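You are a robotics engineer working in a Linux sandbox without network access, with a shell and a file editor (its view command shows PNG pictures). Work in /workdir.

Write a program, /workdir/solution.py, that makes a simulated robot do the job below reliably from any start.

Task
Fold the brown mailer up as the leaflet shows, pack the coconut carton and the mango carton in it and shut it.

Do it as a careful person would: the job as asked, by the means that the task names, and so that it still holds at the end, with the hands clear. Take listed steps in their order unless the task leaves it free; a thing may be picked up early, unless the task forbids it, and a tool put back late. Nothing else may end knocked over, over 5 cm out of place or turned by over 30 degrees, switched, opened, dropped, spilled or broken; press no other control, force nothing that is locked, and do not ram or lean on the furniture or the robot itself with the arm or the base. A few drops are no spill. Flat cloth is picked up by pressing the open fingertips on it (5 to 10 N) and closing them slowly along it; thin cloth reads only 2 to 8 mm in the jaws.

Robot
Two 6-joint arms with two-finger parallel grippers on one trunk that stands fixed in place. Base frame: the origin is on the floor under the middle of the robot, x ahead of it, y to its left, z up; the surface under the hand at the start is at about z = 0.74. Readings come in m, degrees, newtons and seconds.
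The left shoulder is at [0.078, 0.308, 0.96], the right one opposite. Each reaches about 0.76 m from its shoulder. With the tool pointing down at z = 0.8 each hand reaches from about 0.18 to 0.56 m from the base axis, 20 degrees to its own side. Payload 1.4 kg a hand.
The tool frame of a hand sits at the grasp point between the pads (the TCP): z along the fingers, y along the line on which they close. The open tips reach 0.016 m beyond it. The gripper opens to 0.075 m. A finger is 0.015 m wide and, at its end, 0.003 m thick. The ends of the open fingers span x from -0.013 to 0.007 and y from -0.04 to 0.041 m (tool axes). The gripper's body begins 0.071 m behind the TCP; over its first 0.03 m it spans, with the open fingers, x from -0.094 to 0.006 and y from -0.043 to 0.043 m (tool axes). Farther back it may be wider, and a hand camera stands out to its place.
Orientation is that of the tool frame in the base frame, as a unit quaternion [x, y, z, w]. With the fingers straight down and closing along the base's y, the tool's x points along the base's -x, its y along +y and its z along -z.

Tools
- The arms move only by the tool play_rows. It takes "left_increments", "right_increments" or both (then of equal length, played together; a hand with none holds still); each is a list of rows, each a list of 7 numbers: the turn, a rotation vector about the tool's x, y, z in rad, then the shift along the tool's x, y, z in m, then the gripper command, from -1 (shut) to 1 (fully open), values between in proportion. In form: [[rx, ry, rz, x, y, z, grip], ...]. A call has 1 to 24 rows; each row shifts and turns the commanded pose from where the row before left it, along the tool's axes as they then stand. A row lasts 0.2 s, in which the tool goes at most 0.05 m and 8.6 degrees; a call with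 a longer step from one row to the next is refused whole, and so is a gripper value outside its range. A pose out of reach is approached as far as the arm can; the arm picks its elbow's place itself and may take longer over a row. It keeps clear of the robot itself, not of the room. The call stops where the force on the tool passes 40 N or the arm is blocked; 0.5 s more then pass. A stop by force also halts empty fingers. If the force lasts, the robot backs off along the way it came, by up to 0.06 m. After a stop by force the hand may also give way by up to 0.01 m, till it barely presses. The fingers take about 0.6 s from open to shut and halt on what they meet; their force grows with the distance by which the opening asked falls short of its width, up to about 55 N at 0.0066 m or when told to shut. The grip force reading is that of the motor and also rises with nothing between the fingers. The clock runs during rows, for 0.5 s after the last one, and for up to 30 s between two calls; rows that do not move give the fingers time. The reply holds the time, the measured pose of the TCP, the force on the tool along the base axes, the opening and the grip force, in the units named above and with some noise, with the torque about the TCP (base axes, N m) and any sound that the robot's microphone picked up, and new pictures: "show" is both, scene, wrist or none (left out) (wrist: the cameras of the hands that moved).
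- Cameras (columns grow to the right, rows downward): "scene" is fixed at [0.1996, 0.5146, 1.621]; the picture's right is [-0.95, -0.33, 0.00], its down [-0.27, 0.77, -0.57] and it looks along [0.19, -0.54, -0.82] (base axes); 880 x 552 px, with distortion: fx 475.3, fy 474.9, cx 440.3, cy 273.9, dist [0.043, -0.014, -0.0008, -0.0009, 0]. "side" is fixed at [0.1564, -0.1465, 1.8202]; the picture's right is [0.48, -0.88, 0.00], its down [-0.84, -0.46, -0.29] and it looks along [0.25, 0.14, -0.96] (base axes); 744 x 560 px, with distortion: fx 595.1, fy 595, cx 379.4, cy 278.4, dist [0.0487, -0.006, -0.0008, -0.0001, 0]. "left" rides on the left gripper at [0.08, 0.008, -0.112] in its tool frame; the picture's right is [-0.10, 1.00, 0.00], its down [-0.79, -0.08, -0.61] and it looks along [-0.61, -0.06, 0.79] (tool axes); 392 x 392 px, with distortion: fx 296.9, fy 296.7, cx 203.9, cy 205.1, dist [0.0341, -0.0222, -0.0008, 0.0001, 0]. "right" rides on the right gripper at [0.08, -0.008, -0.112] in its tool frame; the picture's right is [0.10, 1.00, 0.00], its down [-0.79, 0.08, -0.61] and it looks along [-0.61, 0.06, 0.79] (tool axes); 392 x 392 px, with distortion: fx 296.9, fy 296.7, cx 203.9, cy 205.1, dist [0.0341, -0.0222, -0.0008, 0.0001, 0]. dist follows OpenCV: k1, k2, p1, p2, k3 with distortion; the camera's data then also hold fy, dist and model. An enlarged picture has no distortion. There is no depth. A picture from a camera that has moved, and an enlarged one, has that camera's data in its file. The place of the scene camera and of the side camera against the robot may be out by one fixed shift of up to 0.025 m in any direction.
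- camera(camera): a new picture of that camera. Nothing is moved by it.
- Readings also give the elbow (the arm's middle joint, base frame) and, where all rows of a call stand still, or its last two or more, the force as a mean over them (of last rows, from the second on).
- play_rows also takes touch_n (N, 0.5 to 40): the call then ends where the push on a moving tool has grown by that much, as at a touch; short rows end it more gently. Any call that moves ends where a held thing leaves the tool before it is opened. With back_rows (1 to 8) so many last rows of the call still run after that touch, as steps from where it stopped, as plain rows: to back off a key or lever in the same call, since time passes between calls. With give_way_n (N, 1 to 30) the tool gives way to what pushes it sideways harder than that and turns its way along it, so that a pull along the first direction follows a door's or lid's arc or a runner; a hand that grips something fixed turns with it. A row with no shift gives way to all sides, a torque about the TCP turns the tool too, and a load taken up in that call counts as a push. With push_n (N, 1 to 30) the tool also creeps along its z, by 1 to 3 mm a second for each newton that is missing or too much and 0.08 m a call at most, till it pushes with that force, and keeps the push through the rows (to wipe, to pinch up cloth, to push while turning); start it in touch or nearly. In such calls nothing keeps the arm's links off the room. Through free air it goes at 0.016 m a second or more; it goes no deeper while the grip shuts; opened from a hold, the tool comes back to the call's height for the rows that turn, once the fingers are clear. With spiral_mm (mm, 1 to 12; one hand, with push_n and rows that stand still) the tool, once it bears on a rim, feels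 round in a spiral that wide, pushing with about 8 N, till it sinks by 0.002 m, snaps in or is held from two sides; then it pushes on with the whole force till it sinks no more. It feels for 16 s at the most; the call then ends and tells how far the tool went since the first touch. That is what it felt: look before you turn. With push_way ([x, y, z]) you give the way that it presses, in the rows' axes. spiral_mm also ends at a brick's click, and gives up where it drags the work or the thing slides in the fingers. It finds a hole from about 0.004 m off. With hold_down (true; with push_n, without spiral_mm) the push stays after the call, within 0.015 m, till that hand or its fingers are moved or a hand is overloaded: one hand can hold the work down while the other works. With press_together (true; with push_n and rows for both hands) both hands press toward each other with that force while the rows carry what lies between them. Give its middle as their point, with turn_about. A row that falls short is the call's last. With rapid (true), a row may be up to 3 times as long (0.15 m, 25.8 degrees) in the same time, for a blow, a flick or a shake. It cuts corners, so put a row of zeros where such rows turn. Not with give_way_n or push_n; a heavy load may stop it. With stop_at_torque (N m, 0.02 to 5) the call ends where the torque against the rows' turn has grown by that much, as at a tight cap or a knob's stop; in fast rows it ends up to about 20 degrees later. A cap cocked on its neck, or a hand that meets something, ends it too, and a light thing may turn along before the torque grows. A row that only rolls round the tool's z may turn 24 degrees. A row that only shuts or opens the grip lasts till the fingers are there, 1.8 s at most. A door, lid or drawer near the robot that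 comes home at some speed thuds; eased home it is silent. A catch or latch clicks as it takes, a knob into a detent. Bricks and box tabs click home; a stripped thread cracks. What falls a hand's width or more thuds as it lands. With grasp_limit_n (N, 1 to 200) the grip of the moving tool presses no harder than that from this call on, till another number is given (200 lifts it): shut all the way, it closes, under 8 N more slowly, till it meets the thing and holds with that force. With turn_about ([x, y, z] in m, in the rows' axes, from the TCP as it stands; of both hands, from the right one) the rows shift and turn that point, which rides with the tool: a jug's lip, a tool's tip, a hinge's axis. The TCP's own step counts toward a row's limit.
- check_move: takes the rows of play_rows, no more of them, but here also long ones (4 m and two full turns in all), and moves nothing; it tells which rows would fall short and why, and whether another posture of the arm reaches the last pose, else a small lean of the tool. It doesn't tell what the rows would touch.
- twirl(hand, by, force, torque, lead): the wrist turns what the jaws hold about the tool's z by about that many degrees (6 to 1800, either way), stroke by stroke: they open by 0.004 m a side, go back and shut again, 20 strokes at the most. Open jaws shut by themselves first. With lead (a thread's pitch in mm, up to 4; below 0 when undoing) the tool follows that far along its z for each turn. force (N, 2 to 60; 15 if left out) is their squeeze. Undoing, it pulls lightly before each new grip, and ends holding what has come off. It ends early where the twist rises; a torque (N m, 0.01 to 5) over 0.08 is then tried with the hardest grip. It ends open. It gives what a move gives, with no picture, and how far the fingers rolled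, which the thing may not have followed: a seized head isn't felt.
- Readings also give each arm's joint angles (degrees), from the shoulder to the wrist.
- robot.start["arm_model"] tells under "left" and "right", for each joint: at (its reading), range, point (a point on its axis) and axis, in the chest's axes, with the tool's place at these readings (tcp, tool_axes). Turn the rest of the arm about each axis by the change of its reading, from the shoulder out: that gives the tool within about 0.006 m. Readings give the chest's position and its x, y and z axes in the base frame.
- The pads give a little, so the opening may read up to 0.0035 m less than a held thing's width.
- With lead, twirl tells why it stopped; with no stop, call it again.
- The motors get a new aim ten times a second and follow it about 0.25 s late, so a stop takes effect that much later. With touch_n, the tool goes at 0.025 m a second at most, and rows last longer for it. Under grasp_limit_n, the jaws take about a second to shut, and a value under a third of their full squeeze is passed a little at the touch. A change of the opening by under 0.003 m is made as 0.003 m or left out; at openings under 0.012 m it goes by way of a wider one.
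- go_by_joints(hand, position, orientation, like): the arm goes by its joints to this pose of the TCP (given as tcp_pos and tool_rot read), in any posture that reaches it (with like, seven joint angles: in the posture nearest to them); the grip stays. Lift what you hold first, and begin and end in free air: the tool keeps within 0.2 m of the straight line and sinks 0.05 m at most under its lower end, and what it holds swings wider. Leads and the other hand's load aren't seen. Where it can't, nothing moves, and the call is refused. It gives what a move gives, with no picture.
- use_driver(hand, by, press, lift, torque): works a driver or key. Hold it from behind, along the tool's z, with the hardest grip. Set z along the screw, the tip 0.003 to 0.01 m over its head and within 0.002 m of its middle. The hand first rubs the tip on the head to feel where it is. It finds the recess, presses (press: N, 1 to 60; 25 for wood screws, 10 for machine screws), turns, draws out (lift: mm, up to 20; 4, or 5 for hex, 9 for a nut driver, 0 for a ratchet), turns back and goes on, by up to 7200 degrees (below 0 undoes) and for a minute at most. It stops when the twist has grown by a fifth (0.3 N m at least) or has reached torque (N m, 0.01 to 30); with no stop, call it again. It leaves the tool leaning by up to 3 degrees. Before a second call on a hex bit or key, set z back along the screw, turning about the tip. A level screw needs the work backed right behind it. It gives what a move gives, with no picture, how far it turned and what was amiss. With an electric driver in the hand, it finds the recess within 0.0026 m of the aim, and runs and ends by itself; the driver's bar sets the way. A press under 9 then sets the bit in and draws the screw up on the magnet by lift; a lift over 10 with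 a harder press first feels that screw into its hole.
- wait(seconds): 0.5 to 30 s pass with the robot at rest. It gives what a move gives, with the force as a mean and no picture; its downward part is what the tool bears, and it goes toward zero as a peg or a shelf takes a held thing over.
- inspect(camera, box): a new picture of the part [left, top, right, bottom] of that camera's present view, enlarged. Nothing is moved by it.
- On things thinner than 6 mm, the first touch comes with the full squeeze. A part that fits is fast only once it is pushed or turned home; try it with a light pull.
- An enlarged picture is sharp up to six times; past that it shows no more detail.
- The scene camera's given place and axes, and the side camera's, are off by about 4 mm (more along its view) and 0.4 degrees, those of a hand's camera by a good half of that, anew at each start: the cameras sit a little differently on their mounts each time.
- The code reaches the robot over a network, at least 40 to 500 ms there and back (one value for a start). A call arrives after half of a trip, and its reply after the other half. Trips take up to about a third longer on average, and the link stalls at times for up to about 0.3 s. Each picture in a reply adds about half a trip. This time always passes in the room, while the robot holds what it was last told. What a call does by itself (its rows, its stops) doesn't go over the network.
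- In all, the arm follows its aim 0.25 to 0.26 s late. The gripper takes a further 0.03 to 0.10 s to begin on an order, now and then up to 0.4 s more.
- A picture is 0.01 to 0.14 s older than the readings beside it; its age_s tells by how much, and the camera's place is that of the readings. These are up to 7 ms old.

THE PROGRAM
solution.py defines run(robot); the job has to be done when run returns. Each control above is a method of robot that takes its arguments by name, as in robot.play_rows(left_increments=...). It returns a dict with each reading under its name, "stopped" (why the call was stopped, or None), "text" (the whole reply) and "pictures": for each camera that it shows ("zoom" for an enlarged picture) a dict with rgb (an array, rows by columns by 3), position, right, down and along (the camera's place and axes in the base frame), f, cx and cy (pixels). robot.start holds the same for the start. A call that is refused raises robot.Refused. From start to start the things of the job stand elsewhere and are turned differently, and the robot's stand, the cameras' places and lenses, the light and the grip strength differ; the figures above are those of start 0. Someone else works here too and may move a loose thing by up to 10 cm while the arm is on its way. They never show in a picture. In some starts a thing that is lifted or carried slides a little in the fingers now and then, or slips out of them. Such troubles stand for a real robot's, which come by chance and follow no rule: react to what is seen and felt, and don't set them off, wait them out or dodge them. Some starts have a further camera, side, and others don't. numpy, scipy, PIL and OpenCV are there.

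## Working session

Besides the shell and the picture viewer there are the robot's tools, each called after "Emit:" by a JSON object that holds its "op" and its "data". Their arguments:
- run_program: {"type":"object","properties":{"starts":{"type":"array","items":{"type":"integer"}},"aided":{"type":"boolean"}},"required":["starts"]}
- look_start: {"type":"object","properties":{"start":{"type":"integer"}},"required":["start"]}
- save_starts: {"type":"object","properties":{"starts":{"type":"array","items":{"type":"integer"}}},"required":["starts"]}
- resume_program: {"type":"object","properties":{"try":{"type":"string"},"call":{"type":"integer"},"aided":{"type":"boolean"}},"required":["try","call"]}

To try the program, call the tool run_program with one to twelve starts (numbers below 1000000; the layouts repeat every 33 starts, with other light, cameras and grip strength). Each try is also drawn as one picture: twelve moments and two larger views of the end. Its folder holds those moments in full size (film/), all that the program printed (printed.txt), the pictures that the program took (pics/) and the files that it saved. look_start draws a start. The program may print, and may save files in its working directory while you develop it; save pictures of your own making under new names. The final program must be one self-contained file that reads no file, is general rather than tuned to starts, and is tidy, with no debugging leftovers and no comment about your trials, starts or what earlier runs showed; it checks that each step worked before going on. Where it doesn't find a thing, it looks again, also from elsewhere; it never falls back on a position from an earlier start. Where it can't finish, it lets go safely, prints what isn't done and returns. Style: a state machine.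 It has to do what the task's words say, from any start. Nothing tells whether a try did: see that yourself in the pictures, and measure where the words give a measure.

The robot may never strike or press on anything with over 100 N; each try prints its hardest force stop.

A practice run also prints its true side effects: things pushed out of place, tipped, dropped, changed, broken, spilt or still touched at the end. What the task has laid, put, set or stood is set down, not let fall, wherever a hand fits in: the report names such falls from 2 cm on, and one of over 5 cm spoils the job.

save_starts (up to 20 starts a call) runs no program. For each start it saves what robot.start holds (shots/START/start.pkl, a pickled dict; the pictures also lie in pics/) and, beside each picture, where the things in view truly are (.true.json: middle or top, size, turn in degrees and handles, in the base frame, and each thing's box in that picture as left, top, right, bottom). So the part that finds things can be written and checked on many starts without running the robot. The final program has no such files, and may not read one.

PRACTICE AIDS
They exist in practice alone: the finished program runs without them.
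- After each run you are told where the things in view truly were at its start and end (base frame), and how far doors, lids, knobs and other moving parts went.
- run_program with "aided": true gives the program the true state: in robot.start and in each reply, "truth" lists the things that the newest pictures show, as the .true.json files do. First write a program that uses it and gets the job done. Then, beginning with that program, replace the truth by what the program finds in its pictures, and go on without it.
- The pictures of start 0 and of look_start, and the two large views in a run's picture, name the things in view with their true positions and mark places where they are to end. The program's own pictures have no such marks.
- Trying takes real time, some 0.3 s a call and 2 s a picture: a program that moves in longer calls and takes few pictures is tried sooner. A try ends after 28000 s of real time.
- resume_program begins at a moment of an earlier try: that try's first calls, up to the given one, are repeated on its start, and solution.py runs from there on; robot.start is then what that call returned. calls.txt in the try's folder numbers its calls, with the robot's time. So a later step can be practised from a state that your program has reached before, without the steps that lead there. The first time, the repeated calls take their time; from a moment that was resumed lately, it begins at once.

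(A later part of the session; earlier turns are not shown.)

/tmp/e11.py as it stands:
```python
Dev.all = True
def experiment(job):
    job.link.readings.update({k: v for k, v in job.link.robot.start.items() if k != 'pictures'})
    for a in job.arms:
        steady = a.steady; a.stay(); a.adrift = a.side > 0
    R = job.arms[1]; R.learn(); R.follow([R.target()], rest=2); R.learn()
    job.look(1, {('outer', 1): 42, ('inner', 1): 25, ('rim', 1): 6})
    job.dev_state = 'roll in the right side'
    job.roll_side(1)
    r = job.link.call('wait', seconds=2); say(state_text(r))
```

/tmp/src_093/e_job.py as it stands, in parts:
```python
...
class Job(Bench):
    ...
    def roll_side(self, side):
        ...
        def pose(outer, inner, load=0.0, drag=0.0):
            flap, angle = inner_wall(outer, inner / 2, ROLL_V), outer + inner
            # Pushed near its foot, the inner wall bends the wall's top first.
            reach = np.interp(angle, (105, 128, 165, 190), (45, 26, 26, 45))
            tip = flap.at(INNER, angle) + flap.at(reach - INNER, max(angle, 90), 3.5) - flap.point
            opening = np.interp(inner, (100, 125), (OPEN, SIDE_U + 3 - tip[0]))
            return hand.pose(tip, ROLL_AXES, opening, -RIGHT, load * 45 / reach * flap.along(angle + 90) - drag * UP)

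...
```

```bash
cd /workdir && head -c 7000 runs/095_start1053/full.txt; echo; sed -n 1,120p dev/harness.py
```

```text
#427 1200s r tip 167 -20 150 |e -0 1 0 |F 1 -1 -1 |g 75 |O -1 -2 6  [368 1 1 -85/0] back=90 beL=75 feL=92 front=90 inR=23 topR=4
#428 1203s r tip 137 -69 139 |e -3 1 -1 |F -1 2 0 |g 75 |O -2 -2 6  [368 1 1 -85/0] back=90 beL=75 feL=92 feR=90 front=90 inR=23 topR=4
#430 1207s r tip 169 -21 148 |e -1 -1 -2 |F -1 1 -0 |g 75 |O -0 -1 7  [368 1 1 -85/0] back=90 beL=75 feL=92 front=90 inR=23 topR=4
#432 1213s r tip 128 -31 159 |e -2 -1 -1 |F -0 2 -1 |g 75 |O -1 -2 7  [368 1 1 -85/0] back=90 beL=75 feL=92 front=90 inR=23 topR=4
#433 1215s r tip 244 23 126 |e -2 -0 -1 |F -0 -0 2 |g 75 |O -1 -1 6  [368 1 1 -85/0] back=90 beL=75 feL=92 front=90 inR=23 topR=4
#434 1216s r tip 243 22 68 |e -2 -1 1 |F -0 -0 1 |g 75 |O -2 -1 7  [368 1 1 -85/0] back=90 beL=75 feL=92 front=90 inR=23 outR=36 topR=4
#435 1220s r tip 175 26 105 |e -5 3 3 |F 0 0 -1 |g 75  [368 1 2 -86/0] back=90 beL=75 beR=90 feL=92 inR=30 outR=56 topR=6
#436 1222s r tip 137 24 106 |e -0 1 -1 |F 2 -2 2 |g 75  [368 1 1 -86/0] beL=75 beR=90 feL=92 feR=90 inR=35 outR=72 topR=9
#437 1224s r tip 110 22 90 |e -1 -1 -1 |F 3 -2 2 |g 75  [368 1 1 -86/0] beL=75 beR=90 feL=92 feR=90 inR=43 outR=90 topR=13
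#438 1226s r tip 104 24 83 |e 1 1 0 |F 2 -1 4 |g 75  [368 1 1 -86/0] beL=75 beR=90 feL=92 feR=90 inR=55 outR=90 topR=19
#439 1228s r tip 89 23 70 |e 4 0 -0 |F 0 -1 3 |g 75  [368 1 1 -86/0] beL=75 beR=90 feL=92 feR=90 inR=78 outR=90 topR=22
#440 1230s r tip 79 23 53 |e 4 -0 3 |F 3 -7 13 |g 61  [368 1 1 -85/0] back=90 beL=75 beR=90 feL=92 feR=91 inR=109 outR=78 topR=12
#441 1231s r tip 75 22 36 |e 1 -1 -3 |F -1 -0 2 |g 51 |O -2 -2 9  [370 1 1 -85/0] back=90 beL=74 beR=90 feL=92 feR=90 inR=126 outR=86 topR=6
#442 1232s r tip 78 20 26 |e -0 -3 -3 |F 1 -1 2 |g 34  [368 1 1 -86/0] back=90 beL=75 beR=90 feL=92 feR=90 inR=134 outR=90 topR=15
#443 1234s r tip 83 22 23 |e -1 -1 1 |F 1 -1 4 |g 24 STOP stopped in row 2 (right hand): the held thing left the tool; the comma  [369 1 1 -85/0] back=90 beL=75 beR=90 feL=92 feR=90 inR=134 outR=90 topR=27
#444 1235s r tip 84 22 23 |e -0 -1 1 |F 0 -2 3 |g 24  [369 1 2 -85/0] back=90 beL=75 beR=90 feL=92 feR=90 inR=133 outR=90 topR=27
#445 1237s r tip 88 25 23 |e -2 2 2 |F -2 0 0 |g 17  [370 0 2 -84/0] back=90 beL=74 beR=90 feL=92 feR=90 inR=129 outR=90 topR=39
#446 1238s r tip 91 25 23 |e 1 2 2 |F -2 1 0 |g 8 STOP stopped in row 3 (right hand): the held thing left the tool; the comma  [371 1 2 -85/0] back=90 beL=74 beR=90 feL=92 feR=90 inR=124 outR=90 topR=55
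#447 1240s r tip 88 23 22 |e -2 -0 1 |F -1 1 2 |g 13  [370 1 2 -85/0] back=90 beL=74 beR=90 feL=92 feR=90 inR=122 outR=90 topR=54
#448 1242s r tip 89 23 21 |e -1 0 2 |F -1 0 2 |g 13 STOP stopped in row 1 (right hand): the held thing left the tool; the comma  [370 1 1 -85/0] back=90 beL=74 beR=90 feL=92 feR=90 inR=122 outR=90 topR=53
#449 1244s r tip 90 24 20 |e -0 1 1 |F -1 -1 2 |g 13  [370 1 1 -85/0] back=90 beL=74 beR=90 feL=92 feR=90 inR=122 outR=90 topR=54
#450 1245s r tip 91 24 18 |e 1 1 2 |F -0 -0 6 |g 10  [370 1 1 -85/0] back=90 beL=74 beR=90 feL=92 feR=90 inR=121 outR=90 topR=57
#451 1246s r tip 90 25 17 |e 1 2 4 |F 1 -2 4 |g 10 STOP stopped in row 1 (right hand): the held thing left the tool; the comma  [370 1 1 -85/0] back=90 beL=74 beR=90 feL=92 feR=90 inR=118 outR=90 topR=62
#452 1248s r tip 90 23 14 |e 1 0 1 |F 2 -1 10 |g 10  [370 1 1 -85/0] back=90 beL=74 beR=90 feL=92 feR=90 inR=110 outR=90 topR=70
#453 1249s r tip 90 23 13 |e -0 -0 3 |F 3 -5 21 |g 10 heard: click, click [370 1 2 -85/0] back=90 beL=74 beR=90 feL=92 feR=90 inR=99 outR=90 topR=82
#454 1251s r tip 89 24 13 |e -1 1 3 |F 2 -6 22 |g 14  [370 1 2 -85/0] back=90 beL=74 beR=90 feL=92 feR=90 inR=97 outR=90 topR=84
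#455 1252s r tip 89 23 15 |e -1 0 1 |F -1 2 -1 |g 14  [370 1 2 -85/0] back=90 beL=74 beR=90 feL=92 feR=90 inR=96 outR=90 topR=83
#456 1254s r tip 90 23 15 |e -0 -0 1 |F -1 1 0 |g 9  [370 2 2 -85/0] back=90 beL=74 beR=90 feL=92 feR=90 inR=98 outR=90 topR=83



# ======== DEV HARNESS ========
import re, pickle, base64, zlib, time as _time
np.set_printoptions(precision=1, suppress=True, linewidth=170)
OUT = {}; DATA = []
def say(*a):
    with open('log.txt', 'a') as f: print(*a, file=f)
def truth(r): return {t['name'].replace('brown mailer', 'm'): t for t in r.get('truth') or []}
SHORT = {'m front wall': 'front', 'm back wall': 'back', 'm lid': 'lid', 'm tuck flap': 'tuck'}
for _n, _s in (('left', 'L'), ('right', 'R')):
    SHORT.update({f'm {_n} outer wall': 'out' + _s, f'm {_n} wall top': 'top' + _s, f'm {_n} inner wall': 'in' + _s,
                  f'm {_n} front ear': 'fe' + _s, f'm {_n} back ear': 'be' + _s, f'm {_n} lid wing': 'w' + _s})
def true_angles(r): return {SHORT.get(k, k): v['now'] for k, v in truth(r).items() if 'now' in v}
def true_frame(r):
    t = truth(r); m = t.get('m')
    if not m: return None
    yaw = m['yaw']
    for a, b in (('right inner wall', 'left inner wall'), ('right outer wall', 'left outer wall')):
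        if 'm ' + a in t and 'm ' + b in t and (a[6] == 'o' or max(abs(v['now']) for k, v in t.items() if 'now' in v) < 1):
            key = 'pivot' if a[6] == 'o' else 'centre'
            d = np.array(t['m ' + a][key]) - t['m ' + b][key]; yaw = np.degrees(np.arctan2(d[1], d[0])); break
    return Frame(m['centre'][0] * 1000, m['centre'][1] * 1000, yaw)
def state_text(r):
    m = truth(r).get('m')
    return ('[%d %d %d %.0f/%d] ' % (*np.round(np.array(m['centre']) * 1000 - TABLE), m['yaw'], m['tilt']) if m else '') + \
        ' '.join(f'{k}={v:.{Dev.digits}f}' for k, v in sorted(true_angles(r).items()) if abs(v) > 1.5 and re.match(Dev.only, k))
class Dev:
    digits = 0; only = ''; told = True; all = False; job = None; quiet = True; stop = None; seen = {}; views = []; count = 0; last = ''
def other(arm):
    o = [a for a in Dev.job.arms if a is not arm][0]; F = o.force() @ (Dev.job.box or Frame(0, 0, 0)).axes
    return ' |O %.0f %.0f %.0f' % tuple(F) if np.linalg.norm(F) > 6 else ''
_call = Link.call
def call(self, name, **kw):
    Dev.count += 1; r = _call(self, name, **kw); job = Dev.job
    if name == 'play_rows' and job is not None:
        for arm in job.arms:
            if arm.name + '_increments' in kw:
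                DATA.append((arm.side, arm.sent, arm.reading(), arm.force(), np.array(r[arm.name + '_torque']), bool(r['stopped']), Dev.count))
                tip, axes = arm.pose()[:2]; B = job.box or Frame(0, 0, 0)
                f = lambda v, n=0: ' '.join(f'{x:.{n}f}' for x in v)
                st = state_text(r); snd = [l[:150] for l in r['text'].split('\n') if any(w in l.lower() for w in ('sound', 'click', 'hear', 'thud')) or arm.name + ' hand out of reach' in l]
                line = f"#{Dev.count} {r['time_s']:.0f}s {arm.name[0]} tip {f(B.local(tip))} |e {f((tip - arm.target()[0]) @ B.axes)} |F {f(arm.force() @ B.axes)} |g {arm.gap():.0f}" + other(arm) + \
                    (' STOP' if r['stopped'] else '') + (' ' + str(r['stopped'])[:260 if not Dev.told else 70] if r['stopped'] and 'touch_n' not in kw else '') + ' ' + ' '.join(snd)
                Dev.told = Dev.told or bool(r['stopped'] and 'touch_n' not in kw)
                if Dev.quiet and not (r['stopped'] and 'touch_n' not in kw) and not snd:
                    with open('full.txt', 'a') as g: print(line, st, file=g)
                    continue
                with open('full.txt', 'a') as g: print(line, st, file=g)
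                if len(kw[arm.name + '_increments']) > 2 or st != Dev.last or r['stopped'] or Dev.all: say(line, st if st != Dev.last else '')
                Dev.last = st
    return r
Link.call = call
def snap(name, cam='side', at=(0, 20, 40), half=200):
    job = Dev.job
    if DRY: return
    c, size = job.dev_cams[cam]; P = job.box.world(at)
    px = c.project(P); w = half * c.lens[0] / c.depth(P); H, W = size
    box = [max(0, px[0] - w), max(0, px[1] - w * H / W), min(W, px[0] + w), min(H, px[1] + w * H / W)]
    r = job.link.call('inspect', camera=cam, box=[int(b) for b in box])
    keep(name, r['pictures']['zoom']); say('snap', name, state_text(r)); Dev.last = state_text(r)
def keep(name, picture):
    job = Dev.job
    OUT[name] = dict(picture, truth=job.link.readings.get('truth'), box=job.box and (job.box.x, job.box.y, job.box.yaw),
                     arms=[(a.reading(), a.gap(), a.model.copy()) for a in job.arms])
def pack_state(job):
    robot = job.link.robot; job.link.robot = None; job.link.readings.pop('pictures', None)
    import io
    class P(pickle.Pickler):
        def reducer_override(self, o):
            if isinstance(o, type) and o.__module__ == Job.__module__: return (eval, (o.__name__, 'G'))
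            return NotImplemented
    def enc(o, memo={}):
        if isinstance(o, (list, tuple)): return (list if isinstance(o, list) else tuple)(enc(x, memo) for x in o)
        if isinstance(o, dict): return {k: enc(v, memo) for k, v in o.items()}
        if type(o).__module__ == Job.__module__:
            if id(o) not in memo:
                memo[id(o)] = d = {'__cls__': type(o).__name__}; d.update(enc(o.__dict__, memo))
            return memo[id(o)]
        return o
    blob = pickle.dumps((enc(job, {}), Dev.count, job.link.readings['time_s'])); job.link.robot = robot
    return blob
def unpack_state(blob, robot):
    memo = {}
    def dec(o):
        if isinstance(o, (list, tuple)): return type(o)(dec(x) for x in o)
        if isinstance(o, dict):
            if '__cls__' not in o: return {k: dec(v) for k, v in o.items()}
            if id(o) not in memo:
                memo[id(o)] = x = object.__new__(globals()[o['__cls__']])
                x.__dict__.update({k: dec(v) for k, v in o.items() if k != '__cls__'})
            return memo[id(o)]
        return o
    data, Dev.count, _ = pickle.loads(blob); job = dec(data); job.link.robot = robot
    job.rests = {k: Pose(*v) for k, v in job.rests.items()}
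    return job
def mark(name):
    if DRY: return
    open(f'ck_{name}.pkl', 'wb').write(pack_state(Dev.job)); say(f'== ck {name} call {Dev.count}')
DRY = False
def dev_job(robot):
    if RESUME and robot.start['time_s'] > 0:
        key = min(RESUME, key=lambda t: abs(t - robot.start['time_s']))
        job = unpack_state(zlib.decompress(base64.b64decode(RESUME[key])), robot)
    else:
        job = Job(robot); job.dev_state, job.dev_tries, job.dev_off = next(iter(STATES)), {}, (0, 0, 0)
        job.dev_cams = {k: (Camera.of(p), p['rgb'].shape[:2]) for k, p in robot.start.get('pictures', {}).items() if k in ('side', 'scene')}
    Dev.job = job
    return job
def run(robot):
    job = dev_job(robot)
    try: experiment(job)
    except Failed as e: say('FAILED', e)
    except Exception:
        import traceback; say(traceback.format_exc())
    finally: pickle.dump(OUT, open('out.pkl', 'wb')); pickle.dump(DATA, open('data.pkl', 'wb'))
def spy(cls, name, after):
    f = getattr(cls, name)
    def g(self, *a, **k):
        r = f(self, *a, **k); after(self, r, *a); return r
```

```bash
cd /workdir && sed -i 's/reach = np.interp(angle, (105, 128, 165, 190), (45, 26, 26, 45))/reach = np.interp(angle, (105, 128, 140, 250), (45, 24, 28, 46))/' src/e_job.py && python dev/build.py /tmp/e11.py 094_start1053:15
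```

```text
resume try 094_start1053 call 425
```

Emit:
{"op": "resume_program", "data": {"try": "093_start1053", "call": 501, "aided": true}}

```text
start 1053: the program ran to its end; ended at 1272 s after 41 calls; force stops 0; side effects: mailer left back ear is still touched; mailer right side is still touched; mailer right inner is still touched; picture: runs/096_start1053/film.png
truly, at the start (base frame, m): brown mailer middle [0.491, 0.062, 0.741], turned 98.0 degrees; coconut carton middle [0.545, 0.341, 0.75], turned -139.0 degrees; brown mailer inside top [0.487, 0.062, 0.743], turned 98.0 degrees; mango carton middle [0.483, -0.339, 0.75], turned -59.0 degrees; brown mailer right inner wall middle [0.462, 0.254, 0.741], turned to 0.0 degrees (shut 90.0, open 0.0); brown mailer right wall top middle [0.467, 0.22, 0.741], turned to 0.0 degrees (shut 90.0, open 0.0); brown mailer right back ear middle [0.388, 0.163, 0.741], turned to 0.0 degrees (shut 90.0, open 0.0)
truly, at the end (base frame, m): brown mailer middle [0.369, 0.002, 0.742], turned -85.0 degrees; coconut carton middle [0.456, 0.377, 0.75], turned 180.0 degrees; brown mailer inside top [0.373, 0.002, 0.743], turned -85.0 degrees; mango carton middle [0.48, -0.326, 0.75], turned -59.0 degrees; brown mailer right outer wall middle [0.377, -0.091, 0.773], turned to 89.6 degrees (shut 90.0, open 0.0); brown mailer right inner wall middle [0.377, -0.085, 0.774], turned to 95.9 degrees (shut 90.0, open 0.0); brown mailer left back ear middle [0.394, 0.101, 0.772], turned to 74.8 degrees (shut 90.0, open 0.0); brown mailer right wall top middle [0.377, -0.088, 0.805], turned to 84.5 degrees (shut 90.0, open 0.0); brown mailer right front ear middle [0.346, -0.091, 0.772], turned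 to 89.5 degrees (shut 90.0, open 0.0); brown mailer left front ear middle [0.331, 0.088, 0.772], turned to 91.5 degrees (shut 90.0, open 0.0); brown mailer left outer wall middle [0.359, 0.126, 0.742], turned to 0.3 degrees (shut 90.0, open 0.0); brown mailer left wall top middle [0.356, 0.161, 0.742], turned to -0.1 degrees (shut 90.0, open 0.0); brown mailer left lid wing middle [0.418, 0.111, 0.86], turned to 0.6 degrees (shut 90.0, open 0.0); brown mailer back wall middle [0.426, 0.006, 0.773], turned to 89.6 degrees (shut 90.0, open 0.0); brown mailer right lid wing middle [0.435, -0.099, 0.86], turned to 0.0 degrees (shut 90.0, open 0.0); brown mailer left inner wall middle [0.354, 0.195, 0.742], turned to 0.0 degrees (shut 90.0, open 0.0)
truly, parts that move: brown mailer right inner wall turns from 90 (shut) to 0 (open) degrees: 0 at the start, 0 to 134.6 on the way, 95.9 at the end; brown mailer right wall top turns from 90 (shut) to 0 (open) degrees: 0 at the start, 0 to 84.5 on the way, 84.5 at the end; brown mailer right back ear turns from 90 (shut) to 0 (open) degrees: 0 at the start, 0 to 90.2 on the way, 89.5 at the end; brown mailer left back ear turns from 90 (shut) to 0 (open) degrees: 74.6 at the start, 73.9 to 75.5 on the way, 74.8 at the end; brown mailer left front ear turns from 90 (shut) to 0 (open) degrees: 91.6 at the start, 91.5 to 91.6 on the way, 91.5 at the end; brown mailer left outer wall turns from 90 (shut) to 0 (open) degrees: 0 at the start, 0 to 0.3 on the way, 0.3 at the end; brown mailer left wall top turns from 90 (shut) to 0 (open) degrees: -0.1 at the start, -0.1 to -0.1 on the way, -0.1 at the end; brown mailer left lid wing turns from 90 (shut) to 0 (open) degrees: 0.6 at the start, 0.6 to 0.6 on the way, 0.6 at the end
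```

```bash
cd /workdir && cut -c1-200 runs/096_start1053/full.txt | sed -n 6,18p; for s in 1018 1039 1041; do echo == $s; ls runs/094_start$s | head -30 | tr '\n' ' '; echo; done; grep -n "top" runs/094_start1039/full.txt | head -5 | cut -c1-200
```

```text
#434 1216s r tip 244 22 68 |e -1 -1 1 |F -0 1 1 |g 75 |O -1 -2 6  [368 1 1 -85/0] back=90 beL=75 feL=92 front=90 inR=23 outR=36 topR=4
#435 1220s r tip 175 26 106 |e -4 3 4 |F 1 1 -1 |g 75 |O -1 -1 6  [368 1 1 -85/0] back=90 beL=75 beR=90 feL=92 inR=29 outR=55 topR=6
#436 1222s r tip 138 23 105 |e 0 0 -1 |F 3 -2 0 |g 75  [368 1 1 -86/0] beL=75 beR=90 feL=92 feR=90 inR=35 outR=72 topR=9
#437 1224s r tip 112 21 90 |e 1 -2 -2 |F 3 -2 2 |g 75 |O -0 -1 6  [368 1 1 -86/0] beL=75 beR=90 feL=92 feR=90 inR=39 outR=90 topR=12
#438 1226s r tip 99 24 85 |e 0 1 1 |F 1 -1 4 |g 75  [368 1 1 -86/0] beL=75 beR=90 feL=92 feR=90 inR=55 outR=90 topR=18
#439 1227s r tip 92 23 70 |e 1 0 -0 |F 0 -2 2 |g 75 |O -1 -1 6  [368 1 1 -86/0] beL=75 beR=90 feL=92 feR=90 inR=82 outR=90 topR=18
#440 1229s r tip 80 27 57 |e 2 4 4 |F 1 -2 7 |g 56  [368 1 1 -86/0] back=90 beL=75 beR=90 feL=92 feR=90 inR=108 outR=77 topR=12
#441 1231s r tip 77 20 37 |e 2 -3 -4 |F -1 0 2 |g 39 |O -0 -2 6  [368 1 1 -86/0] back=90 beL=75 beR=89 feL=92 feR=89 inR=125 outR=88 topR=14
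#442 1232s r tip 78 20 28 |e -1 -3 -2 |F 0 -0 4 |g 34 |O -1 -1 7  [368 1 1 -86/0] back=90 beL=75 beR=90 feL=92 feR=90 inR=135 outR=90 topR=14
#443 1233s r tip 83 22 22 |e -1 -1 1 |F 1 -2 6 |g 25  [368 1 1 -86/0] back=90 beL=75 beR=90 feL=92 feR=90 inR=134 outR=90 topR=25
#444 1236s r tip 87 25 23 |e -3 2 2 |F 1 -0 1 |g 15 STOP stopped in row 4 (right hand): the held thing left the tool; the comma  [369 0 1 -85/0] back=90 beL=74 beR=90 feL=92 feR=90 inR=127 outR=90 top
#445 1237s r tip 87 25 22 |e -3 2 1 |F -0 -1 5 |g 16  [369 0 1 -85/0] back=90 beL=74 beR=90 feL=92 feR=90 inR=126 outR=90 topR=44
#446 1239s r tip 90 25 22 |e -0 2 1 |F -0 -1 -1 |g 8 STOP stopped in row 2 (right hand): the held thing left the tool; the comma  [370 1 2 -85/0] back=90 beL=74 beR=90 feL=92 feR=90 inR=123 outR=90 to
== 1018
calls.txt ck_0.pkl ck_1.pkl ck_10.pkl ck_11.pkl ck_12.pkl ck_13.pkl ck_14.pkl ck_15.pkl ck_16.pkl ck_2.pkl ck_3.pkl ck_4.pkl ck_5.pkl ck_6.pkl ck_7.pkl ck_8.pkl ck_9.pkl data.pkl film film.png full.txt log.txt out.pkl pics printed.txt solution.py 
== 1039
calls.txt ck_0.pkl ck_1.pkl ck_10.pkl ck_11.pkl ck_12.pkl ck_13.pkl ck_14.pkl ck_15.pkl ck_16.pkl ck_2.pkl ck_3.pkl ck_4.pkl ck_5.pkl ck_6.pkl ck_7.pkl ck_8.pkl ck_9.pkl data.pkl film film.png full.txt log.txt out.pkl pics printed.txt solution.py 
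== 1041
calls.txt ck_0.pkl ck_1.pkl ck_10.pkl ck_11.pkl ck_12.pkl ck_13.pkl ck_14.pkl ck_15.pkl ck_16.pkl ck_2.pkl ck_3.pkl ck_4.pkl ck_5.1.pkl ck_5.pkl ck_6.pkl ck_7.pkl ck_8.pkl ck_9.pkl data.pkl film film.png full.txt log.txt out.pkl pics printed.txt solution.py 
247:#294 614s r tip 192 -6 43 |e 24 -1 -5 |F 8 1 2 |g 33 |O -2 1 24  [375 -2 1 -91/0] beR=89 feL=-22 feR=90 front=84 inR=21 topR=18
248:#295 616s r tip 189 -6 46 |e 20 -1 -2 |F 6 2 2 |g 33 |O -1 0 23  [375 -2 1 -91/0] beR=89 feL=-22 feR=90 front=84 inR=25 topR=18
249:#296 617s r tip 225 -6 23 |e 1 -1 -0 |F 0 0 1 |g 32 |O -1 0 24  [375 -2 1 -91/0] feL=-22 feR=90 front=84 inR=9 topR=5
250:#297 620s r tip 229 -5 24 |e 3 0 -2 |F -1 -2 -0 |g 32 |O -1 0 24  [375 -2 1 -91/0] feL=-22 feR=90 front=84 inR=9 topR=5
251:#298 621s r tip 226 -4 25 |e -0 1 -0 |F -0 -2 1 |g 32 |O -0 -0 24  [375 -2 1 -91/0] feL=-22 feR=90 front=84 inR=9 topR=5
```

```bash
cd /workdir && sed -n 1,292p src/e_job.py
```

```text
# ---------------------------------------------------------------- the job

ROLL_AXES, ROLL_V = attitude(270, 45, 270), 23.0    # the hand leans clear of the upright lid
JAW_ROOT = np.array([6.5, 0.0, -73.0])              # where the jaws cross, from the fingertips
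# Where and how a hand bears on the mailer's floor while the other folds: u, v, lean, way of the lean.
FRONT_HOLD = (22, 28, 22, 0)
SIDE_HOLDS = {1: (55, 28, 10, 0), -1: (50, -28, 16, 270)}
SEAT_OPENINGS = (10.0, 9.0, 11.0, 10.0, 8.0, 12.0)     # of jaws that bring a rolled wall's tabs over their slots
WORK_X = 368.0      # where both hands reach all of the mailer once its front wall is up
# A side's creases with its tabs in their slots, and sprung back after it has been rolled in.
SQUARE = {"outer": 90.0, "rim": 90.0, "inner": 90.0, "front ear": 90.0, "back ear": 90.0}
SPRUNG = {"outer": 50.0, "rim": 50.0, "inner": 60.0}


class Job(Bench):
    """The steps of the work. A side is 1 for the right and -1 for the left, of the robot and of the mailer."""

    def __init__(self, robot):
        super().__init__(robot)
        self.holds, self.attempt = {}, 0

    # ---- holding the mailer

    def withdraw(self, side, opening):
        """Eases off, opens, and backs a hand out of the mailer to wait beside it."""
        hand, _ = self.hands(side)
        pose = hand.arm.target()._replace(strain=hand.arm.strain / 4)
        if np.linalg.norm(self.box.local(pose.tip)[:2]) < 260:
            with suppress(Blocked):
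                hand.arm.follow([pose], step=6)
                hand.arm.grip(max(opening, pose.opening), grasp_limit_n=200)
            with suppress(Blocked):
                hand.arm.shift(np.clip(190 - pose.tip[2], 60, 100) * unit(UP - pose.axes[:, 2]), step=15)
        self.lift(hand.arm)
        hand.look_from(BOX_LOOKS[0])

    def let_go(self, *sides):
        for side in sides:
            if side in self.holds:
                self.withdraw(side, SPAN if self.holds.pop(side) in ("back ear", "side wall", "front wall") else 0.0)

    def recover(self):
        """After a mishap: puts back what a hand carries, and gets both hands clear."""
        if self.load:
            with suppress(Failed):
                self.put_back()
        for side in sorted((1, -1), key=lambda side: side in self.holds):
            with suppress(Failed):
                if side in self.holds:
                    self.let_go(side)
                elif self.angles:
                    self.withdraw(side, OPEN if self.load else SPAN)
                else:
                    self.aside(self.hands(side)[0].arm)
        self.load = None

    def changes_hold(self, side, hold):
        """Tells whether a hand has yet to take this hold; if so, all others are given up."""
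        if self.holds.get(side) == hold and not (self.attempt and self.hands(side)[0].arm.adrift):
            return False
        self.let_go(1, -1)
        self.holds[side] = hold
        return True

    def hold_floor(self, side, spot):
        if self.changes_hold(side, spot):
            self.hands(side)[0].press(*spot[:2], attitude(270, *spot[2:]))
            self.look(-side, {("front ear", -side): None} if self.angles else {})

    def hold_side_wall(self, side):
        if self.changes_hold(side, "side wall"):
            hand, _ = self.hands(side)
            over = hand.pose([SIDE_U - RIM / 2, ROLL_V, 30], ROLL_AXES, SPAN)
            hand.arrive([over.moved(hand.vector([0, -30, 85])), over], 2.0)
            self.bear_on_side(hand, 8, 14, 14)
            hand.arm.grip(0, 3, grasp_limit_n=25)
            self.look(-side, {})

    def hold_front_wall(self, side, force=16.0):
        """Grips the front wall near one end and bears down on it."""
        if self.changes_hold(side, "front wall"):
            self.look(side, {})
            hand, _ = self.hands(side)
            grip = hand.pose([42, -WALL_V, 45], attitude(0, 45, 0), 34)
            hand.arrive([grip.moved(hand.vector([50, 0, 70])), grip.moved(hand.vector([24, 0, 28]))])
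            hand.arm.follow([grip], step=8, rest=1)
            hand.arm.grip(0, 4, grasp_limit_n=200)
            hand.arm.follow([hand.arm.exerting(grip._replace(opening=0), -force * UP)], step=4, rest=2)
            self.look(-side, {})

    def hold_rim(self, side, force=18.0):
        """Bears down on a side wall's top, clear of the lid's way."""
        if self.changes_hold(side, "rim"):
            self.look(side, {})
            hand, _ = self.hands(side)
            axes, spot = attitude(270, 35, 0), np.array([SIDE_U - 2, -12, SIDE + CARD])
            hand.go([150, -20, 150], axes)
            hand.come_down(spot + 8 * UP, axes, over=120)
            level = hand.feel(spot, axes)
            if level < spot[2] - 4:
                raise Failed("the fingertips missed the side wall's top")
            hand.arm.follow([hand.pose([*spot[:2], level], axes, force=-0.8 * force * UP)], step=4)
            hand.arm.hold_down(force)
            self.look(-side, {("lid", 0): None, ("tuck", 0): None})

    # ---- the front wall and the ears

    def start_front_wall(self):
        """Peels up the right front ear and lifts the front wall by it."""
        self.hold_floor(-1, FRONT_HOLD)
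        hand, _ = self.hands(1)

        def pose(angle, opening, radius=26):
            ear = FRONT_WALL.beside(angle, 38, EAR_U)
            return hand.pose(ear.at(radius, 52), ear.astride(52, FRONT_WALL.along(angle)), opening)

        hand.raise_ear(FRONT_WALL.beside(0, 26, EAR_U), self.angle("front ear", 1))
        hand.arm.follow([pose(0, 12)], step=5)
        hand.arm.follow([pose(0, 0)], rest=3)
        hand.arm.follow([pose(angle, 0) for angle in arc(0, 36 + 4 * self.attempt, 4)], rest=5)
        hand.arm.follow([pose(angle, 0) for angle in arc(36, 17, 6)] + [pose(17, 24)] * 2 + [pose(17, 24, 75)], step=12)
        hand.rise(70)

    def flatten_front_ear(self):
        """Presses the bent ear flat again, near its foot, where that leaves the wall standing."""
        self.hold_floor(-1, FRONT_HOLD)
        hand, _ = self.hands(1)
        ear, now = FRONT_WALL.beside(self.angle("front"), 13, EAR_U), self.angle("front ear", 1)
        hand.come_down(ear.at(42, max(45, now + 20)), PEEL_AXES, over=70)
        hand.go(ear.at(42, 0, 4), PEEL_AXES, step=5, rest=12)
        hand.rise(70)

    def bend_front_wall(self):
        """Pushes the front wall over with one finger's pad, so far that it will come back to upright."""
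        self.hold_floor(-1, FRONT_HOLD)
        hand, _ = self.hands(1)
        crease, now = Crease([24, -WALL_V, HINGE_Z], -BACK, UP), self.angle("front")
        over = min(170, 152 + self.attempt * (now > 72) * np.clip((89.5 - now) / 0.75, 2, 14))

        def pose(angle, load=1.0, clear=0.0):
            axes = spin(RIGHT, 14) @ attitude(0, 36, 0)
            tip = crease.at(WALL, angle, 1) - 10 * crease.along(76) if angle < 76 else crease.at(WALL - 10, angle, 1)
            force = 4.5 * crease.along(angle + 90) - np.interp(angle, (40, 76), (2, 0)) * crease.along(angle)
            tip[2] = max(tip[2], 5.5)
            return hand.pose(tip - clear * BACK, axes, np.interp(angle, (30, 90), (50, 30)), crease.out, load * force)

        start = pose(now, 0, 10)
        hand.arrive([start.moved((100 - start.tip[2]) * UP), start.moved(8 * UP)], 2.0)
        hand.arm.follow([start], step=4)
        for part in np.array_split(arc(now, over), 5):
            hand.arm.follow([pose(angle) for angle in part], step=6)
        self.link.call("wait", seconds=7)
        hand.arm.follow([pose(angle, np.interp(angle, (over * 0.7, over), (0, 1)))
                         for angle in arc(over, over * 0.5)], step=8)
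        hand.arm.shift(hand.vector([25, -4, 50]))

    def draw_nearer(self):
        """Slides the mailer toward the robot, now that its front wall no longer needs the table under it."""
        if self.box.x > WORK_X + 14:
            self.let_go(1, -1)
            way = np.linspace(0, 1, 7)[:, None] * [WORK_X - self.box.x, -self.box.y]
            self.drag([self.box.moved(*each) for each in way], {self.hands(1)[0].arm: 10 * BACK})
            self.box = self.box.moved(*way[-1])
            self.look(1, {})
        if self.box.x > WORK_X + 18:
            raise Failed("the mailer won't slide")

    def turn_front_ear(self, side):
        """Pushes the ear round near its foot, where that doesn't tip the wall, far enough that it will stay."""
        self.hold_floor(-side, SIDE_HOLDS[side])
        hand, _ = self.hands(side)
        ear, first = FRONT_WALL.beside(self.angle("front") - 2, 8, EAR_U), max(self.angle("front ear", side) - 48, -68)
        over = 150 + 6 * self.attempt

        def pose(angle, load=0.0):
            axes = attitude(np.interp(angle, (30, 150), (205, 250)), 17,
                            np.interp(angle, (0, 90, 150), (295, 355, 385)))
            tip = ear.at(39, angle, np.interp(angle, (0, 70), (4.5, 7.5)))
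            return hand.pose([*tip[:2], np.interp(angle, (60, 150), (9, 7))], axes, force=load * ear.along(angle + 90))

        hand.arrive([pose(first).moved(80 * UP), pose(first)], 2.0)
        for part in np.array_split(arc(first + 10, over), 6):
            hand.arm.follow([pose(angle, 2.2) for angle in part], step=8)
        self.link.call("wait", seconds=6)
        hand.arm.follow([pose(angle) for angle in arc(over - 10, 72, 15)], step=12)
        hand.rise(85)

    def turn_back_ear(self, side):
        """Turns the ear over like a page, far enough that it will stay upright."""
        self.hold_floor(-side, SIDE_HOLDS[side])
        hand, _ = self.hands(side)
        ear = BACK_WALL.beside(0, 30, EAR_U)

        def pose(angle, load):
            axes = attitude(270, np.interp(angle, (52, 85), (38, 12)), 0)
            return hand.pose(ear.at(44, angle, 1.3), axes, SPAN, RIGHT, load * ear.along(angle + 90))

        hand.raise_ear(ear, self.angle("back ear", side))
        hand.arm.follow([pose(angle, 1.8) for angle in arc(56, 150 + 4 * self.attempt)], step=8, rest=2)
        self.link.call("wait", seconds=6)
        hand.arm.follow([pose(angle, 0) for angle in arc(140, 80, 15)], step=12)
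        hand.rise(70)

    # ---- the back wall and the side walls

    def bend_side(self, side, over=80.0):
        """Peels up a side strip and swings it nearly upright, so that it stays half up."""
        if side > 0:
            self.hold_floor(-1, SIDE_HOLDS[1])
        else:
            self.hold_side_wall(1)
        hand, _ = self.hands(side)
        outer, rim, inner = (self.angle(name, side) for name in ("outer", "rim", "inner"))

        def pose(outer, inner, load):
            flap = inner_wall(outer, inner / 3, np.interp(outer, (10, 50), (-5, -14)))
            lean = np.interp(outer + inner, (52, 100), (38, 8))
            axes = spin(RIGHT, np.interp(outer, (10, 45), (0, 28))) @ attitude(270, lean, 0)
            return hand.pose(flap.at(46, outer + inner, 1.3), axes, SPAN, RIGHT, load * flap.along(outer + inner + 90))

        if outer + rim + inner > 20:
            hand.straddle(inner_wall(outer, rim, -5), INNER, outer + rim + inner, 26)
        else:
            hand.peel(inner_wall(0, 0, -5), INNER, 22, 45 + 2 * self.attempt)
            hand.scoop(inner_wall(0, 0, -5), INNER, 26)
        hand.arm.stroke([pose(each, np.interp(each, (4, 20), (28, 35)), 1.0)
                         for each in arc(max(outer, 4), over, 6)], 5, 10)
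        self.link.call("wait", seconds=6)
        hand.arm.follow([pose(each, np.interp(each, (40, over), (8, 30)), 0)
                         for each in arc(over - 6, 36, 10)], step=15)
        hand.rise(140)

    def raise_back_wall(self):
        """The left hand turns the back wall up by its ear, with new grips on the way, and keeps hold of it."""
        if self.holds.get(-1) == "back ear":
            return
        self.hold_floor(1, SIDE_HOLDS[-1])
        hand, _ = self.hands(-1)

        def pose(angle, lean, opening=0.0, ear=76.0, lift=0.0, press=0.0):
            point = BACK_WALL.beside(angle, 40, EAR_U).at(31 + lift, ear)
            axes = spin(BACK_WALL.along(angle), 90 - ear) @ attitude(270, lean, 270)
            return hand.pose(point, axes, opening, force=-press * UP)

        def turn(start, end, lean):
            hand.arrive([pose(start, lean + 8, 46, 88, 55), pose(start, lean, 46, 88)], 2.0)
            hand.arm.follow([pose(start, lean, opening) for opening in (14, 0)], step=4, rest=4, grasp_limit_n=200)
            hand.arm.stroke([pose(angle, angle - start + lean) for angle in arc(start, end, 4)], 3, 6)

        hand.go([130, 40, 130], attitude(270))
        start = min(self.angle("back"), 70)
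        while start < 33:
            end = start + 52
            rest = 0.63 * (end - 16)
            turn(start, end, 2)
            self.link.call("wait", seconds=6)
            hand.arm.follow([pose(angle, angle - start + 2) for angle in arc(end, rest + 3)], step=8)
            hand.arm.follow([pose(rest + 3, rest - start + 5, 46, ear) for ear in (76, 88)])
            start = rest
        turn(start, 89, start - 37)
        hand.arm.follow([pose(89, 52, press=6)], step=4, rest=2)
        self.holds[-1], self.angles["back ear", -1] = "back ear", 76.0
        self.let_go(1)

    def nudge_front_wall(self):
        """Pushes the front wall upright from outside, as far as its ears let it."""
        hand, _ = self.hands(1)
        crease, axes = Crease([72, -WALL_V, HINGE_Z], -BACK, UP), attitude(215, 17, 330)
        hand.come_down(crease.at(52, 62), axes, over=110)
        hand.arm.follow([hand.pose(crease.at(52, angle, 4.5), axes, force=2 * BACK)
                         for angle in arc(70, 95 + 4 * self.attempt)], step=5, rest=3)
        hand.arm.follow([hand.pose(crease.at(52, 72, 4.5), axes)], step=6)
        hand.rise(110)

    def square_back_wall(self):
        """Turns the hand that holds the back wall about the wall's crease till the wall stands upright."""
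        if self.holds.get(-1) != "back ear":
            raise Failed("the back wall isn't held")
        arm = self.hands(-1)[0].arm
        for _ in range(3):
            if abs(self.angle("back") - 88.5) < 2:
                return
            turn, hinge = spin(self.box.axes[:, 0], 88.5 - self.angle("back")), self.box.world(BACK_WALL.point)
            tip, axes = arm.target()[:2]
            arm.follow([Pose(hinge + turn @ (tip - hinge), turn @ axes, 0.0, arm.strain)], step=4, rest=2)
            self.look(1, {("back", 0): 88.5})
        if abs(self.angle("back") - 88.5) > 4:
            raise Failed("the back wall won't stand upright")

    def roll_side(self, side):
```

```bash
cd /workdir && sed -i 's/reach = np.interp(angle, (105, 128, 140, 250), (45, 24, 28, 46))/reach = np.interp(angle, (105, 128, 155, 190), (45, 15, 15, 45))/' src/e_job.py && grep -n "reach = np.interp(angle" src/e_job.py && python dev/build.py /tmp/e11.py 094_start1053:15; grep -n "RIM\b" src/c_fold.py | head -5; grep -n "^RIM\|^SIDE\|^INNER\|^WALL" src/*.py
```

```text
302:            reach = np.interp(angle, (105, 128, 155, 190), (45, 15, 15, 45))
resume try 094_start1053 call 425
9:RIM, INNER = 6.7, 62.0              # width of a side wall's top; height of the inner wall
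48:    point = OUTER_WALL.at(SIDE, outer) + RIM * OUTER_WALL.along(outer + rim)
src/b_see.py:253:SIDE_PANELS = {
src/c_fold.py:6:WALL_V, WALL = 56.5, 63.5           # creases of the front and back wall; their height
src/c_fold.py:8:SIDE_U, SIDE = 93.2, 63.1           # creases of the outer side walls; their height
src/c_fold.py:9:RIM, INNER = 6.7, 62.0              # width of a side wall's top; height of the inner wall
src/e_job.py:9:SIDE_HOLDS = {1: (55, 28, 10, 0), -1: (50, -28, 16, 270)}
```

Emit:
{"op": "resume_program", "data": {"try": "093_start1053", "call": 501, "aided": true}}

```text
start 1053: the program ran to its end; ended at 1264 s after 35 calls; force stops 0; side effects: mailer left back ear is still touched; mailer right side is still touched; mailer right inner is still touched; picture: runs/097_start1053/film.png
truly, at the start (base frame, m): brown mailer middle [0.491, 0.062, 0.741], turned 98.0 degrees; coconut carton middle [0.545, 0.341, 0.75], turned -139.0 degrees; brown mailer inside top [0.487, 0.062, 0.743], turned 98.0 degrees; mango carton middle [0.483, -0.339, 0.75], turned -59.0 degrees; brown mailer right inner wall middle [0.462, 0.254, 0.741], turned to 0.0 degrees (shut 90.0, open 0.0); brown mailer right wall top middle [0.467, 0.22, 0.741], turned to 0.0 degrees (shut 90.0, open 0.0); brown mailer right back ear middle [0.388, 0.163, 0.741], turned to 0.0 degrees (shut 90.0, open 0.0)
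truly, at the end (base frame, m): brown mailer middle [0.37, 0.001, 0.742], turned -85.0 degrees; coconut carton middle [0.456, 0.377, 0.75], turned 180.0 degrees; brown mailer inside top [0.374, 0.001, 0.743], turned -85.0 degrees; mango carton middle [0.48, -0.326, 0.75], turned -59.0 degrees; brown mailer right outer wall middle [0.378, -0.092, 0.773], turned to 89.7 degrees (shut 90.0, open 0.0); brown mailer right inner wall middle [0.378, -0.086, 0.775], turned to 99.1 degrees (shut 90.0, open 0.0); brown mailer left back ear middle [0.394, 0.1, 0.773], turned to 74.4 degrees (shut 90.0, open 0.0); brown mailer right wall top middle [0.378, -0.089, 0.805], turned to 81.3 degrees (shut 90.0, open 0.0); brown mailer right front ear middle [0.346, -0.092, 0.772], turned to 89.5 degrees (shut 90.0, open 0.0); brown mailer left front ear middle [0.331, 0.087, 0.772], turned to 91.5 degrees (shut 90.0, open 0.0); brown mailer left outer wall middle [0.359, 0.126, 0.742], turned to -0.0 degrees (shut 90.0, open 0.0); brown mailer left wall top middle [0.356, 0.16, 0.742], turned to -0.1 degrees (shut 90.0, open 0.0); brown mailer left lid wing middle [0.419, 0.111, 0.86], turned to 0.6 degrees (shut 90.0, open 0.0); brown mailer back wall middle [0.427, 0.006, 0.773], turned to 89.0 degrees (shut 90.0, open 0.0); brown mailer left inner wall middle [0.353, 0.194, 0.742], turned to 0.0 degrees (shut 90.0, open 0.0); brown mailer right lid wing middle [0.438, -0.099, 0.86], turned to 0.0 degrees (shut 90.0, open 0.0)
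truly, parts that move: brown mailer right inner wall turns from 90 (shut) to 0 (open) degrees: 0 at the start, 0 to 131.4 on the way, 99.1 at the end; brown mailer right wall top turns from 90 (shut) to 0 (open) degrees: 0 at the start, 0 to 82.2 on the way, 81.3 at the end; brown mailer right back ear turns from 90 (shut) to 0 (open) degrees: 0 at the start, 0 to 90.1 on the way, 89.5 at the end; brown mailer left back ear turns from 90 (shut) to 0 (open) degrees: 74.6 at the start, 73.9 to 75.2 on the way, 74.4 at the end; brown mailer left front ear turns from 90 (shut) to 0 (open) degrees: 91.6 at the start, 91.5 to 91.6 on the way, 91.5 at the end; brown mailer left outer wall turns from 90 (shut) to 0 (open) degrees: 0 at the start, 0 to 0 on the way, -0 at the end; brown mailer left wall top turns from 90 (shut) to 0 (open) degrees: -0.1 at the start, -0.1 to -0.1 on the way, -0.1 at the end; brown mailer left lid wing turns from 90 (shut) to 0 (open) degrees: 0.6 at the start, 0.6 to 0.6 on the way, 0.6 at the end
```

```bash
cd /workdir && cut -c1-190 runs/097_start1053/full.txt | sed -n 7,16p | sed 's/back=90 //; s/beL=.. //; s/beR=.. //; s/feL=.. //; s/feR=.. //'; grep -l "topR=9[0-9]" runs/0[6-9]*/full.txt | tail -5
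```

```text
#435 1220s r tip 175 27 106 |e -4 4 4 |F 1 0 -1 |g 75  [368 1 1 -86/0] inR=29 outR=55 topR=6
#436 1222s r tip 137 23 103 |e -1 0 -1 |F 3 -2 1 |g 75  [368 1 1 -86/0] inR=36 outR=72 topR=9
#437 1224s r tip 117 23 82 |e -3 -0 -2 |F 4 -2 4 |g 75  [368 1 1 -86/0] inR=43 outR=90 topR=15
#438 1225s r tip 112 24 81 |e 2 1 1 |F 2 -1 5 |g 75  [368 1 1 -86/0] inR=51 outR=90 topR=21
#439 1227s r tip 89 23 70 |e 3 0 0 |F 0 -2 2 |g 75 |O -1 -1 7  [368 1 1 -86/0] inR=63 outR=90 topR=36
#440 1229s r tip 76 24 51 |e 1 1 1 |F 1 -1 4 |g 58  [368 1 1 -86/0] inR=96 outR=80 topR=28
#441 1231s r tip 76 22 38 |e 2 -1 -1 |F -1 0 2 |g 42 |O -0 -3 7  [368 1 1 -86/0] inR=107 outR=88 topR=31
#442 1232s r tip 78 20 28 |e -1 -3 -2 |F -0 -0 4 |g 35 |O -1 -1 7  [368 1 1 -86/0] inR=118 outR=90 topR=31
#443 1233s r tip 83 21 21 |e -1 -2 -2 |F -0 -1 3 |g 24  [368 1 1 -86/0] inR=131 outR=90 topR=31
#444 1235s r tip 86 24 21 |e -3 1 -0 |F 0 -1 2 |g 17 STOP stopped in row 4 (right hand): the held thing left the tool; the comma  [369 1 1 -85/0] inR=127 
runs/082_start32/full.txt
runs/094_start1018/full.txt
runs/094_start1039/full.txt
runs/094_start1041/full.txt
runs/094_start1053/full.txt
```

```bash
cd /workdir && for s in 1039 1041 1018 1053; do echo == $s; grep -n "topL\|topR" runs/094_start$s/full.txt | grep "outR=\([5-9][0-9]\)" | cut -c1-220 | sed 's/back=[0-9]* //; s/beL=[0-9]* //; s/beR=[0-9]* //; s/feL=[0-9]* //; s/feR=[0-9]* //; s/front=[0-9]* //; s/STOP.*\[/[/' | awk '/g 75/{f=1} f' | head -12; done
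```

```text
== 1039
360:#418 868s r tip 157 25 106 |e -7 2 -1 |F 1 -2 1 |g 75 |O -1 -1 6  [378 -3 1 -90/0] inR=14 outR=72 topR=10
361:#419 870s r tip 127 22 98 |e 1 -1 -3 |F 2 -2 1 |g 75 |O -2 -1 6  [378 -3 1 -90/0] inR=14 outR=88 topR=10
362:#420 872s r tip 111 22 87 |e 2 -1 -2 |F 4 -2 4 |g 75  [378 -3 1 -90/0] inR=23 outR=90 topR=35
363:#421 873s r tip 99 24 80 |e -0 1 1 |F 1 -1 3 |g 75  [378 -3 1 -90/0] inR=23 outR=90 topR=54
364:#422 875s r tip 83 24 64 |e 3 1 1 |F 1 -1 2 |g 75  [378 -3 1 -90/0] inR=23 outR=90 topR=79
365:#423 876s r tip 73 23 52 |e -2 0 2 |F 0 0 3 |g 58  [378 -3 1 -90/0] inR=26 outR=86 topR=89
366:#424 877s r tip 74 23 36 |e -0 -0 -3 |F -1 -1 4 |g 46  [378 -3 1 -90/0] inR=34 outR=89 topR=98
367:#425 878s r tip 78 23 29 |e -0 -0 -0 |F 1 -1 4 |g 36  [378 -2 1 -90/0] inR=47 outR=90 topR=99
368:#426 879s r tip 84 24 26 |e -0 1 3 |F -0 -4 8 |g 25  [378 -2 1 -90/0] inR=61 outR=90 topR=99
369:#427 880s r tip 86 27 25 |e -4 4 4 |F 2 -9 17 |g 22  [379 -2 1 -90/0] inR=70 outR=90 topR=92
370:#428 882s r tip 84 29 26 |e -6 6 5 |F 6 -7 13 |g 18  [381 0 1 -89/0] inR=88 outR=90 topR=79
371:#429 884s r tip 88 31 25 |e -2 8 6 |F 1 -5 12 |g 9  [383 1 2 -89/0] inR=107 outR=90 topR=73
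== 1041
383:#439 1016s r tip 158 26 109 |e -7 3 2 |F 2 -1 1 |g 75 |O -1 -2 7  [357 7 1 -87/0] inR=16 outR=72 topR=5
384:#440 1018s r tip 126 21 99 |e 0 -2 -2 |F 2 -1 1 |g 75 |O -1 -2 6  [357 7 1 -87/0] inR=16 outR=89 topR=6
385:#441 1020s r tip 111 22 87 |e 3 -1 -2 |F 4 -1 4 |g 75  [357 7 1 -87/0] inR=25 outR=90 topR=32
386:#442 1021s r tip 99 25 80 |e -1 2 1 |F 1 -2 3 |g 75 |O -1 -2 6  [357 7 1 -87/0] inR=25 outR=90 topR=51
387:#443 1023s r tip 81 24 64 |e 1 1 1 |F 1 -0 3 |g 75 |O -2 -1 7  [357 7 1 -87/0] inR=33 outR=90 topR=68
388:#444 1025s r tip 76 23 50 |e 1 -0 0 |F 1 -1 3 |g 58 |O -1 -2 7  [357 7 1 -87/0] inR=49 outR=90 topR=70
389:#445 1026s r tip 75 22 37 |e 1 -1 -2 |F 0 -0 3 |g 45 |O -2 -2 7  [357 7 1 -87/0] inR=52 outR=88 topR=84
390:#446 1027s r tip 79 22 29 |e 0 -1 -0 |F -0 -1 3 |g 34 |O -2 -2 6  [357 7 1 -87/0] inR=50 outR=90 topR=98
391:#447 1029s r tip 83 23 23 |e -1 -0 1 |F 0 -4 9 |g 25  [357 7 1 -87/0] inR=61 outR=90 topR=98
392:#448 1030s r tip 86 25 24 |e -4 2 3 |F 3 -3 4 |g 20 |O -2 -3 8  [358 7 2 -86/0] inR=80 outR=90 topR=85
393:#449 1033s r tip 89 25 24 |e -1 2 3 |F 2 -2 3 |g 10 [359 8 1 -86/0] inR=109 outR=90 topR=69
394:#450 1034s r tip 89 26 22 |e -1 3 1 |F 4 -5 9 |g 10  [359 8 2 -86/0] inR=109 outR=90 topR=69
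== 1018
364:#418 984s r tip 158 25 109 |e -6 2 2 |F 2 -1 0 |g 75 |O -3 -2 6  [370 -5 1 -90/0] inR=17 outR=69 topR=9
365:#419 986s r tip 127 22 98 |e 1 -1 -2 |F 2 -2 2 |g 75 |O -2 -1 6  [370 -5 1 -90/0] inR=16 outR=88 topR=8
366:#420 988s r tip 112 21 89 |e 3 -2 0 |F 4 -2 3 |g 75  [370 -5 1 -90/0] inR=25 outR=90 topR=29
367:#421 989s r tip 97 24 79 |e -2 1 -0 |F 3 -1 3 |g 75  [370 -5 1 -90/0] inR=25 outR=90 topR=55
368:#422 991s r tip 83 23 61 |e 3 0 -2 |F 2 -1 3 |g 75 |O -2 -1 6  [370 -5 1 -90/0] inR=24 outR=90 topR=80
369:#423 992s r tip 73 23 52 |e -2 0 2 |F -0 1 3 |g 58  [370 -5 1 -90/0] inR=29 outR=85 topR=87
370:#424 994s r tip 75 22 39 |e 1 -1 -0 |F -0 0 3 |g 46 |O -2 -0 6  [370 -5 1 -90/0] inR=33 outR=88 topR=98
371:#425 995s r tip 79 23 30 |e 1 0 0 |F -0 -1 3 |g 33 |O -2 -1 6  [370 -5 1 -90/0] inR=49 outR=90 topR=99
372:#426 997s r tip 83 23 23 |e -0 -0 0 |F 0 0 -0 |g 25 [371 -5 1 -90/0] inR=70 outR=89 topR=92
373:#427 998s r tip 83 22 23 |e -1 -1 0 |F 1 -0 1 |g 25 [371 -5 1 -90/0] inR=70 outR=89 topR=92
374:#428 999s r tip 85 24 23 |e 1 1 0 |F 1 -3 2 |g 25  [371 -5 2 -90/0] inR=70 outR=89 topR=92
375:#429 1001s r tip 86 26 24 |e -3 3 3 |F -0 -1 0 |g 19  [372 -5 2 -89/0] inR=87 outR=89 topR=81
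== 1053
373:#429 1041s r tip 161 29 110 |e -6 6 4 |F 2 -1 2 |g 75  [374 -2 1 -89/0] inR=21 outR=65 topR=9
374:#430 1043s r tip 126 22 102 |e -1 -1 1 |F 1 -1 1 |g 75  [374 -1 1 -90/0] inR=22 outR=85 topR=9
375:#431 1045s r tip 110 21 87 |e 1 -2 -2 |F 4 -2 4 |g 74  [374 -1 1 -89/0] inR=32 outR=90 topR=25
376:#432 1046s r tip 101 25 79 |e 1 2 0 |F 1 -2 4 |g 75  [374 -1 1 -89/0] inR=32 outR=90 topR=45
377:#433 1048s r tip 81 22 63 |e 1 -1 -0 |F 2 -1 0 |g 75  [374 -1 1 -89/0] inR=32 outR=90 topR=70
378:#434 1050s r tip 75 24 51 |e 0 1 1 |F 1 0 2 |g 58  [374 -1 1 -89/0] inR=35 outR=85 topR=83
379:#435 1051s r tip 73 21 38 |e -1 -2 -1 |F -1 1 2 |g 45  [374 -1 1 -89/0] inR=38 outR=88 topR=94
380:#436 1052s r tip 77 23 29 |e -1 -0 -0 |F -1 -0 4 |g 36  [374 -1 1 -89/0] inR=47 outR=90 topR=98
381:#437 1054s r tip 83 24 25 |e -1 1 2 |F 1 -5 10 |g 24  [374 -1 1 -89/0] inR=62 outR=90 topR=98
382:#438 1055s r tip 85 26 26 |e -5 3 5 |F 1 -5 9 |g 20  [375 -1 1 -89/0] inR=76 outR=89 topR=89
383:#439 1057s r tip 84 26 27 |e -5 3 6 |F 4 -2 4 |g 19  [375 -1 1 -89/0] inR=83 outR=90 topR=83
384:#440 1060s r tip 88 26 22 |e -2 3 3 |F 0 -1 0 |g 10 [377 0 1 -88/0] inR=102 outR=90 topR=78
```

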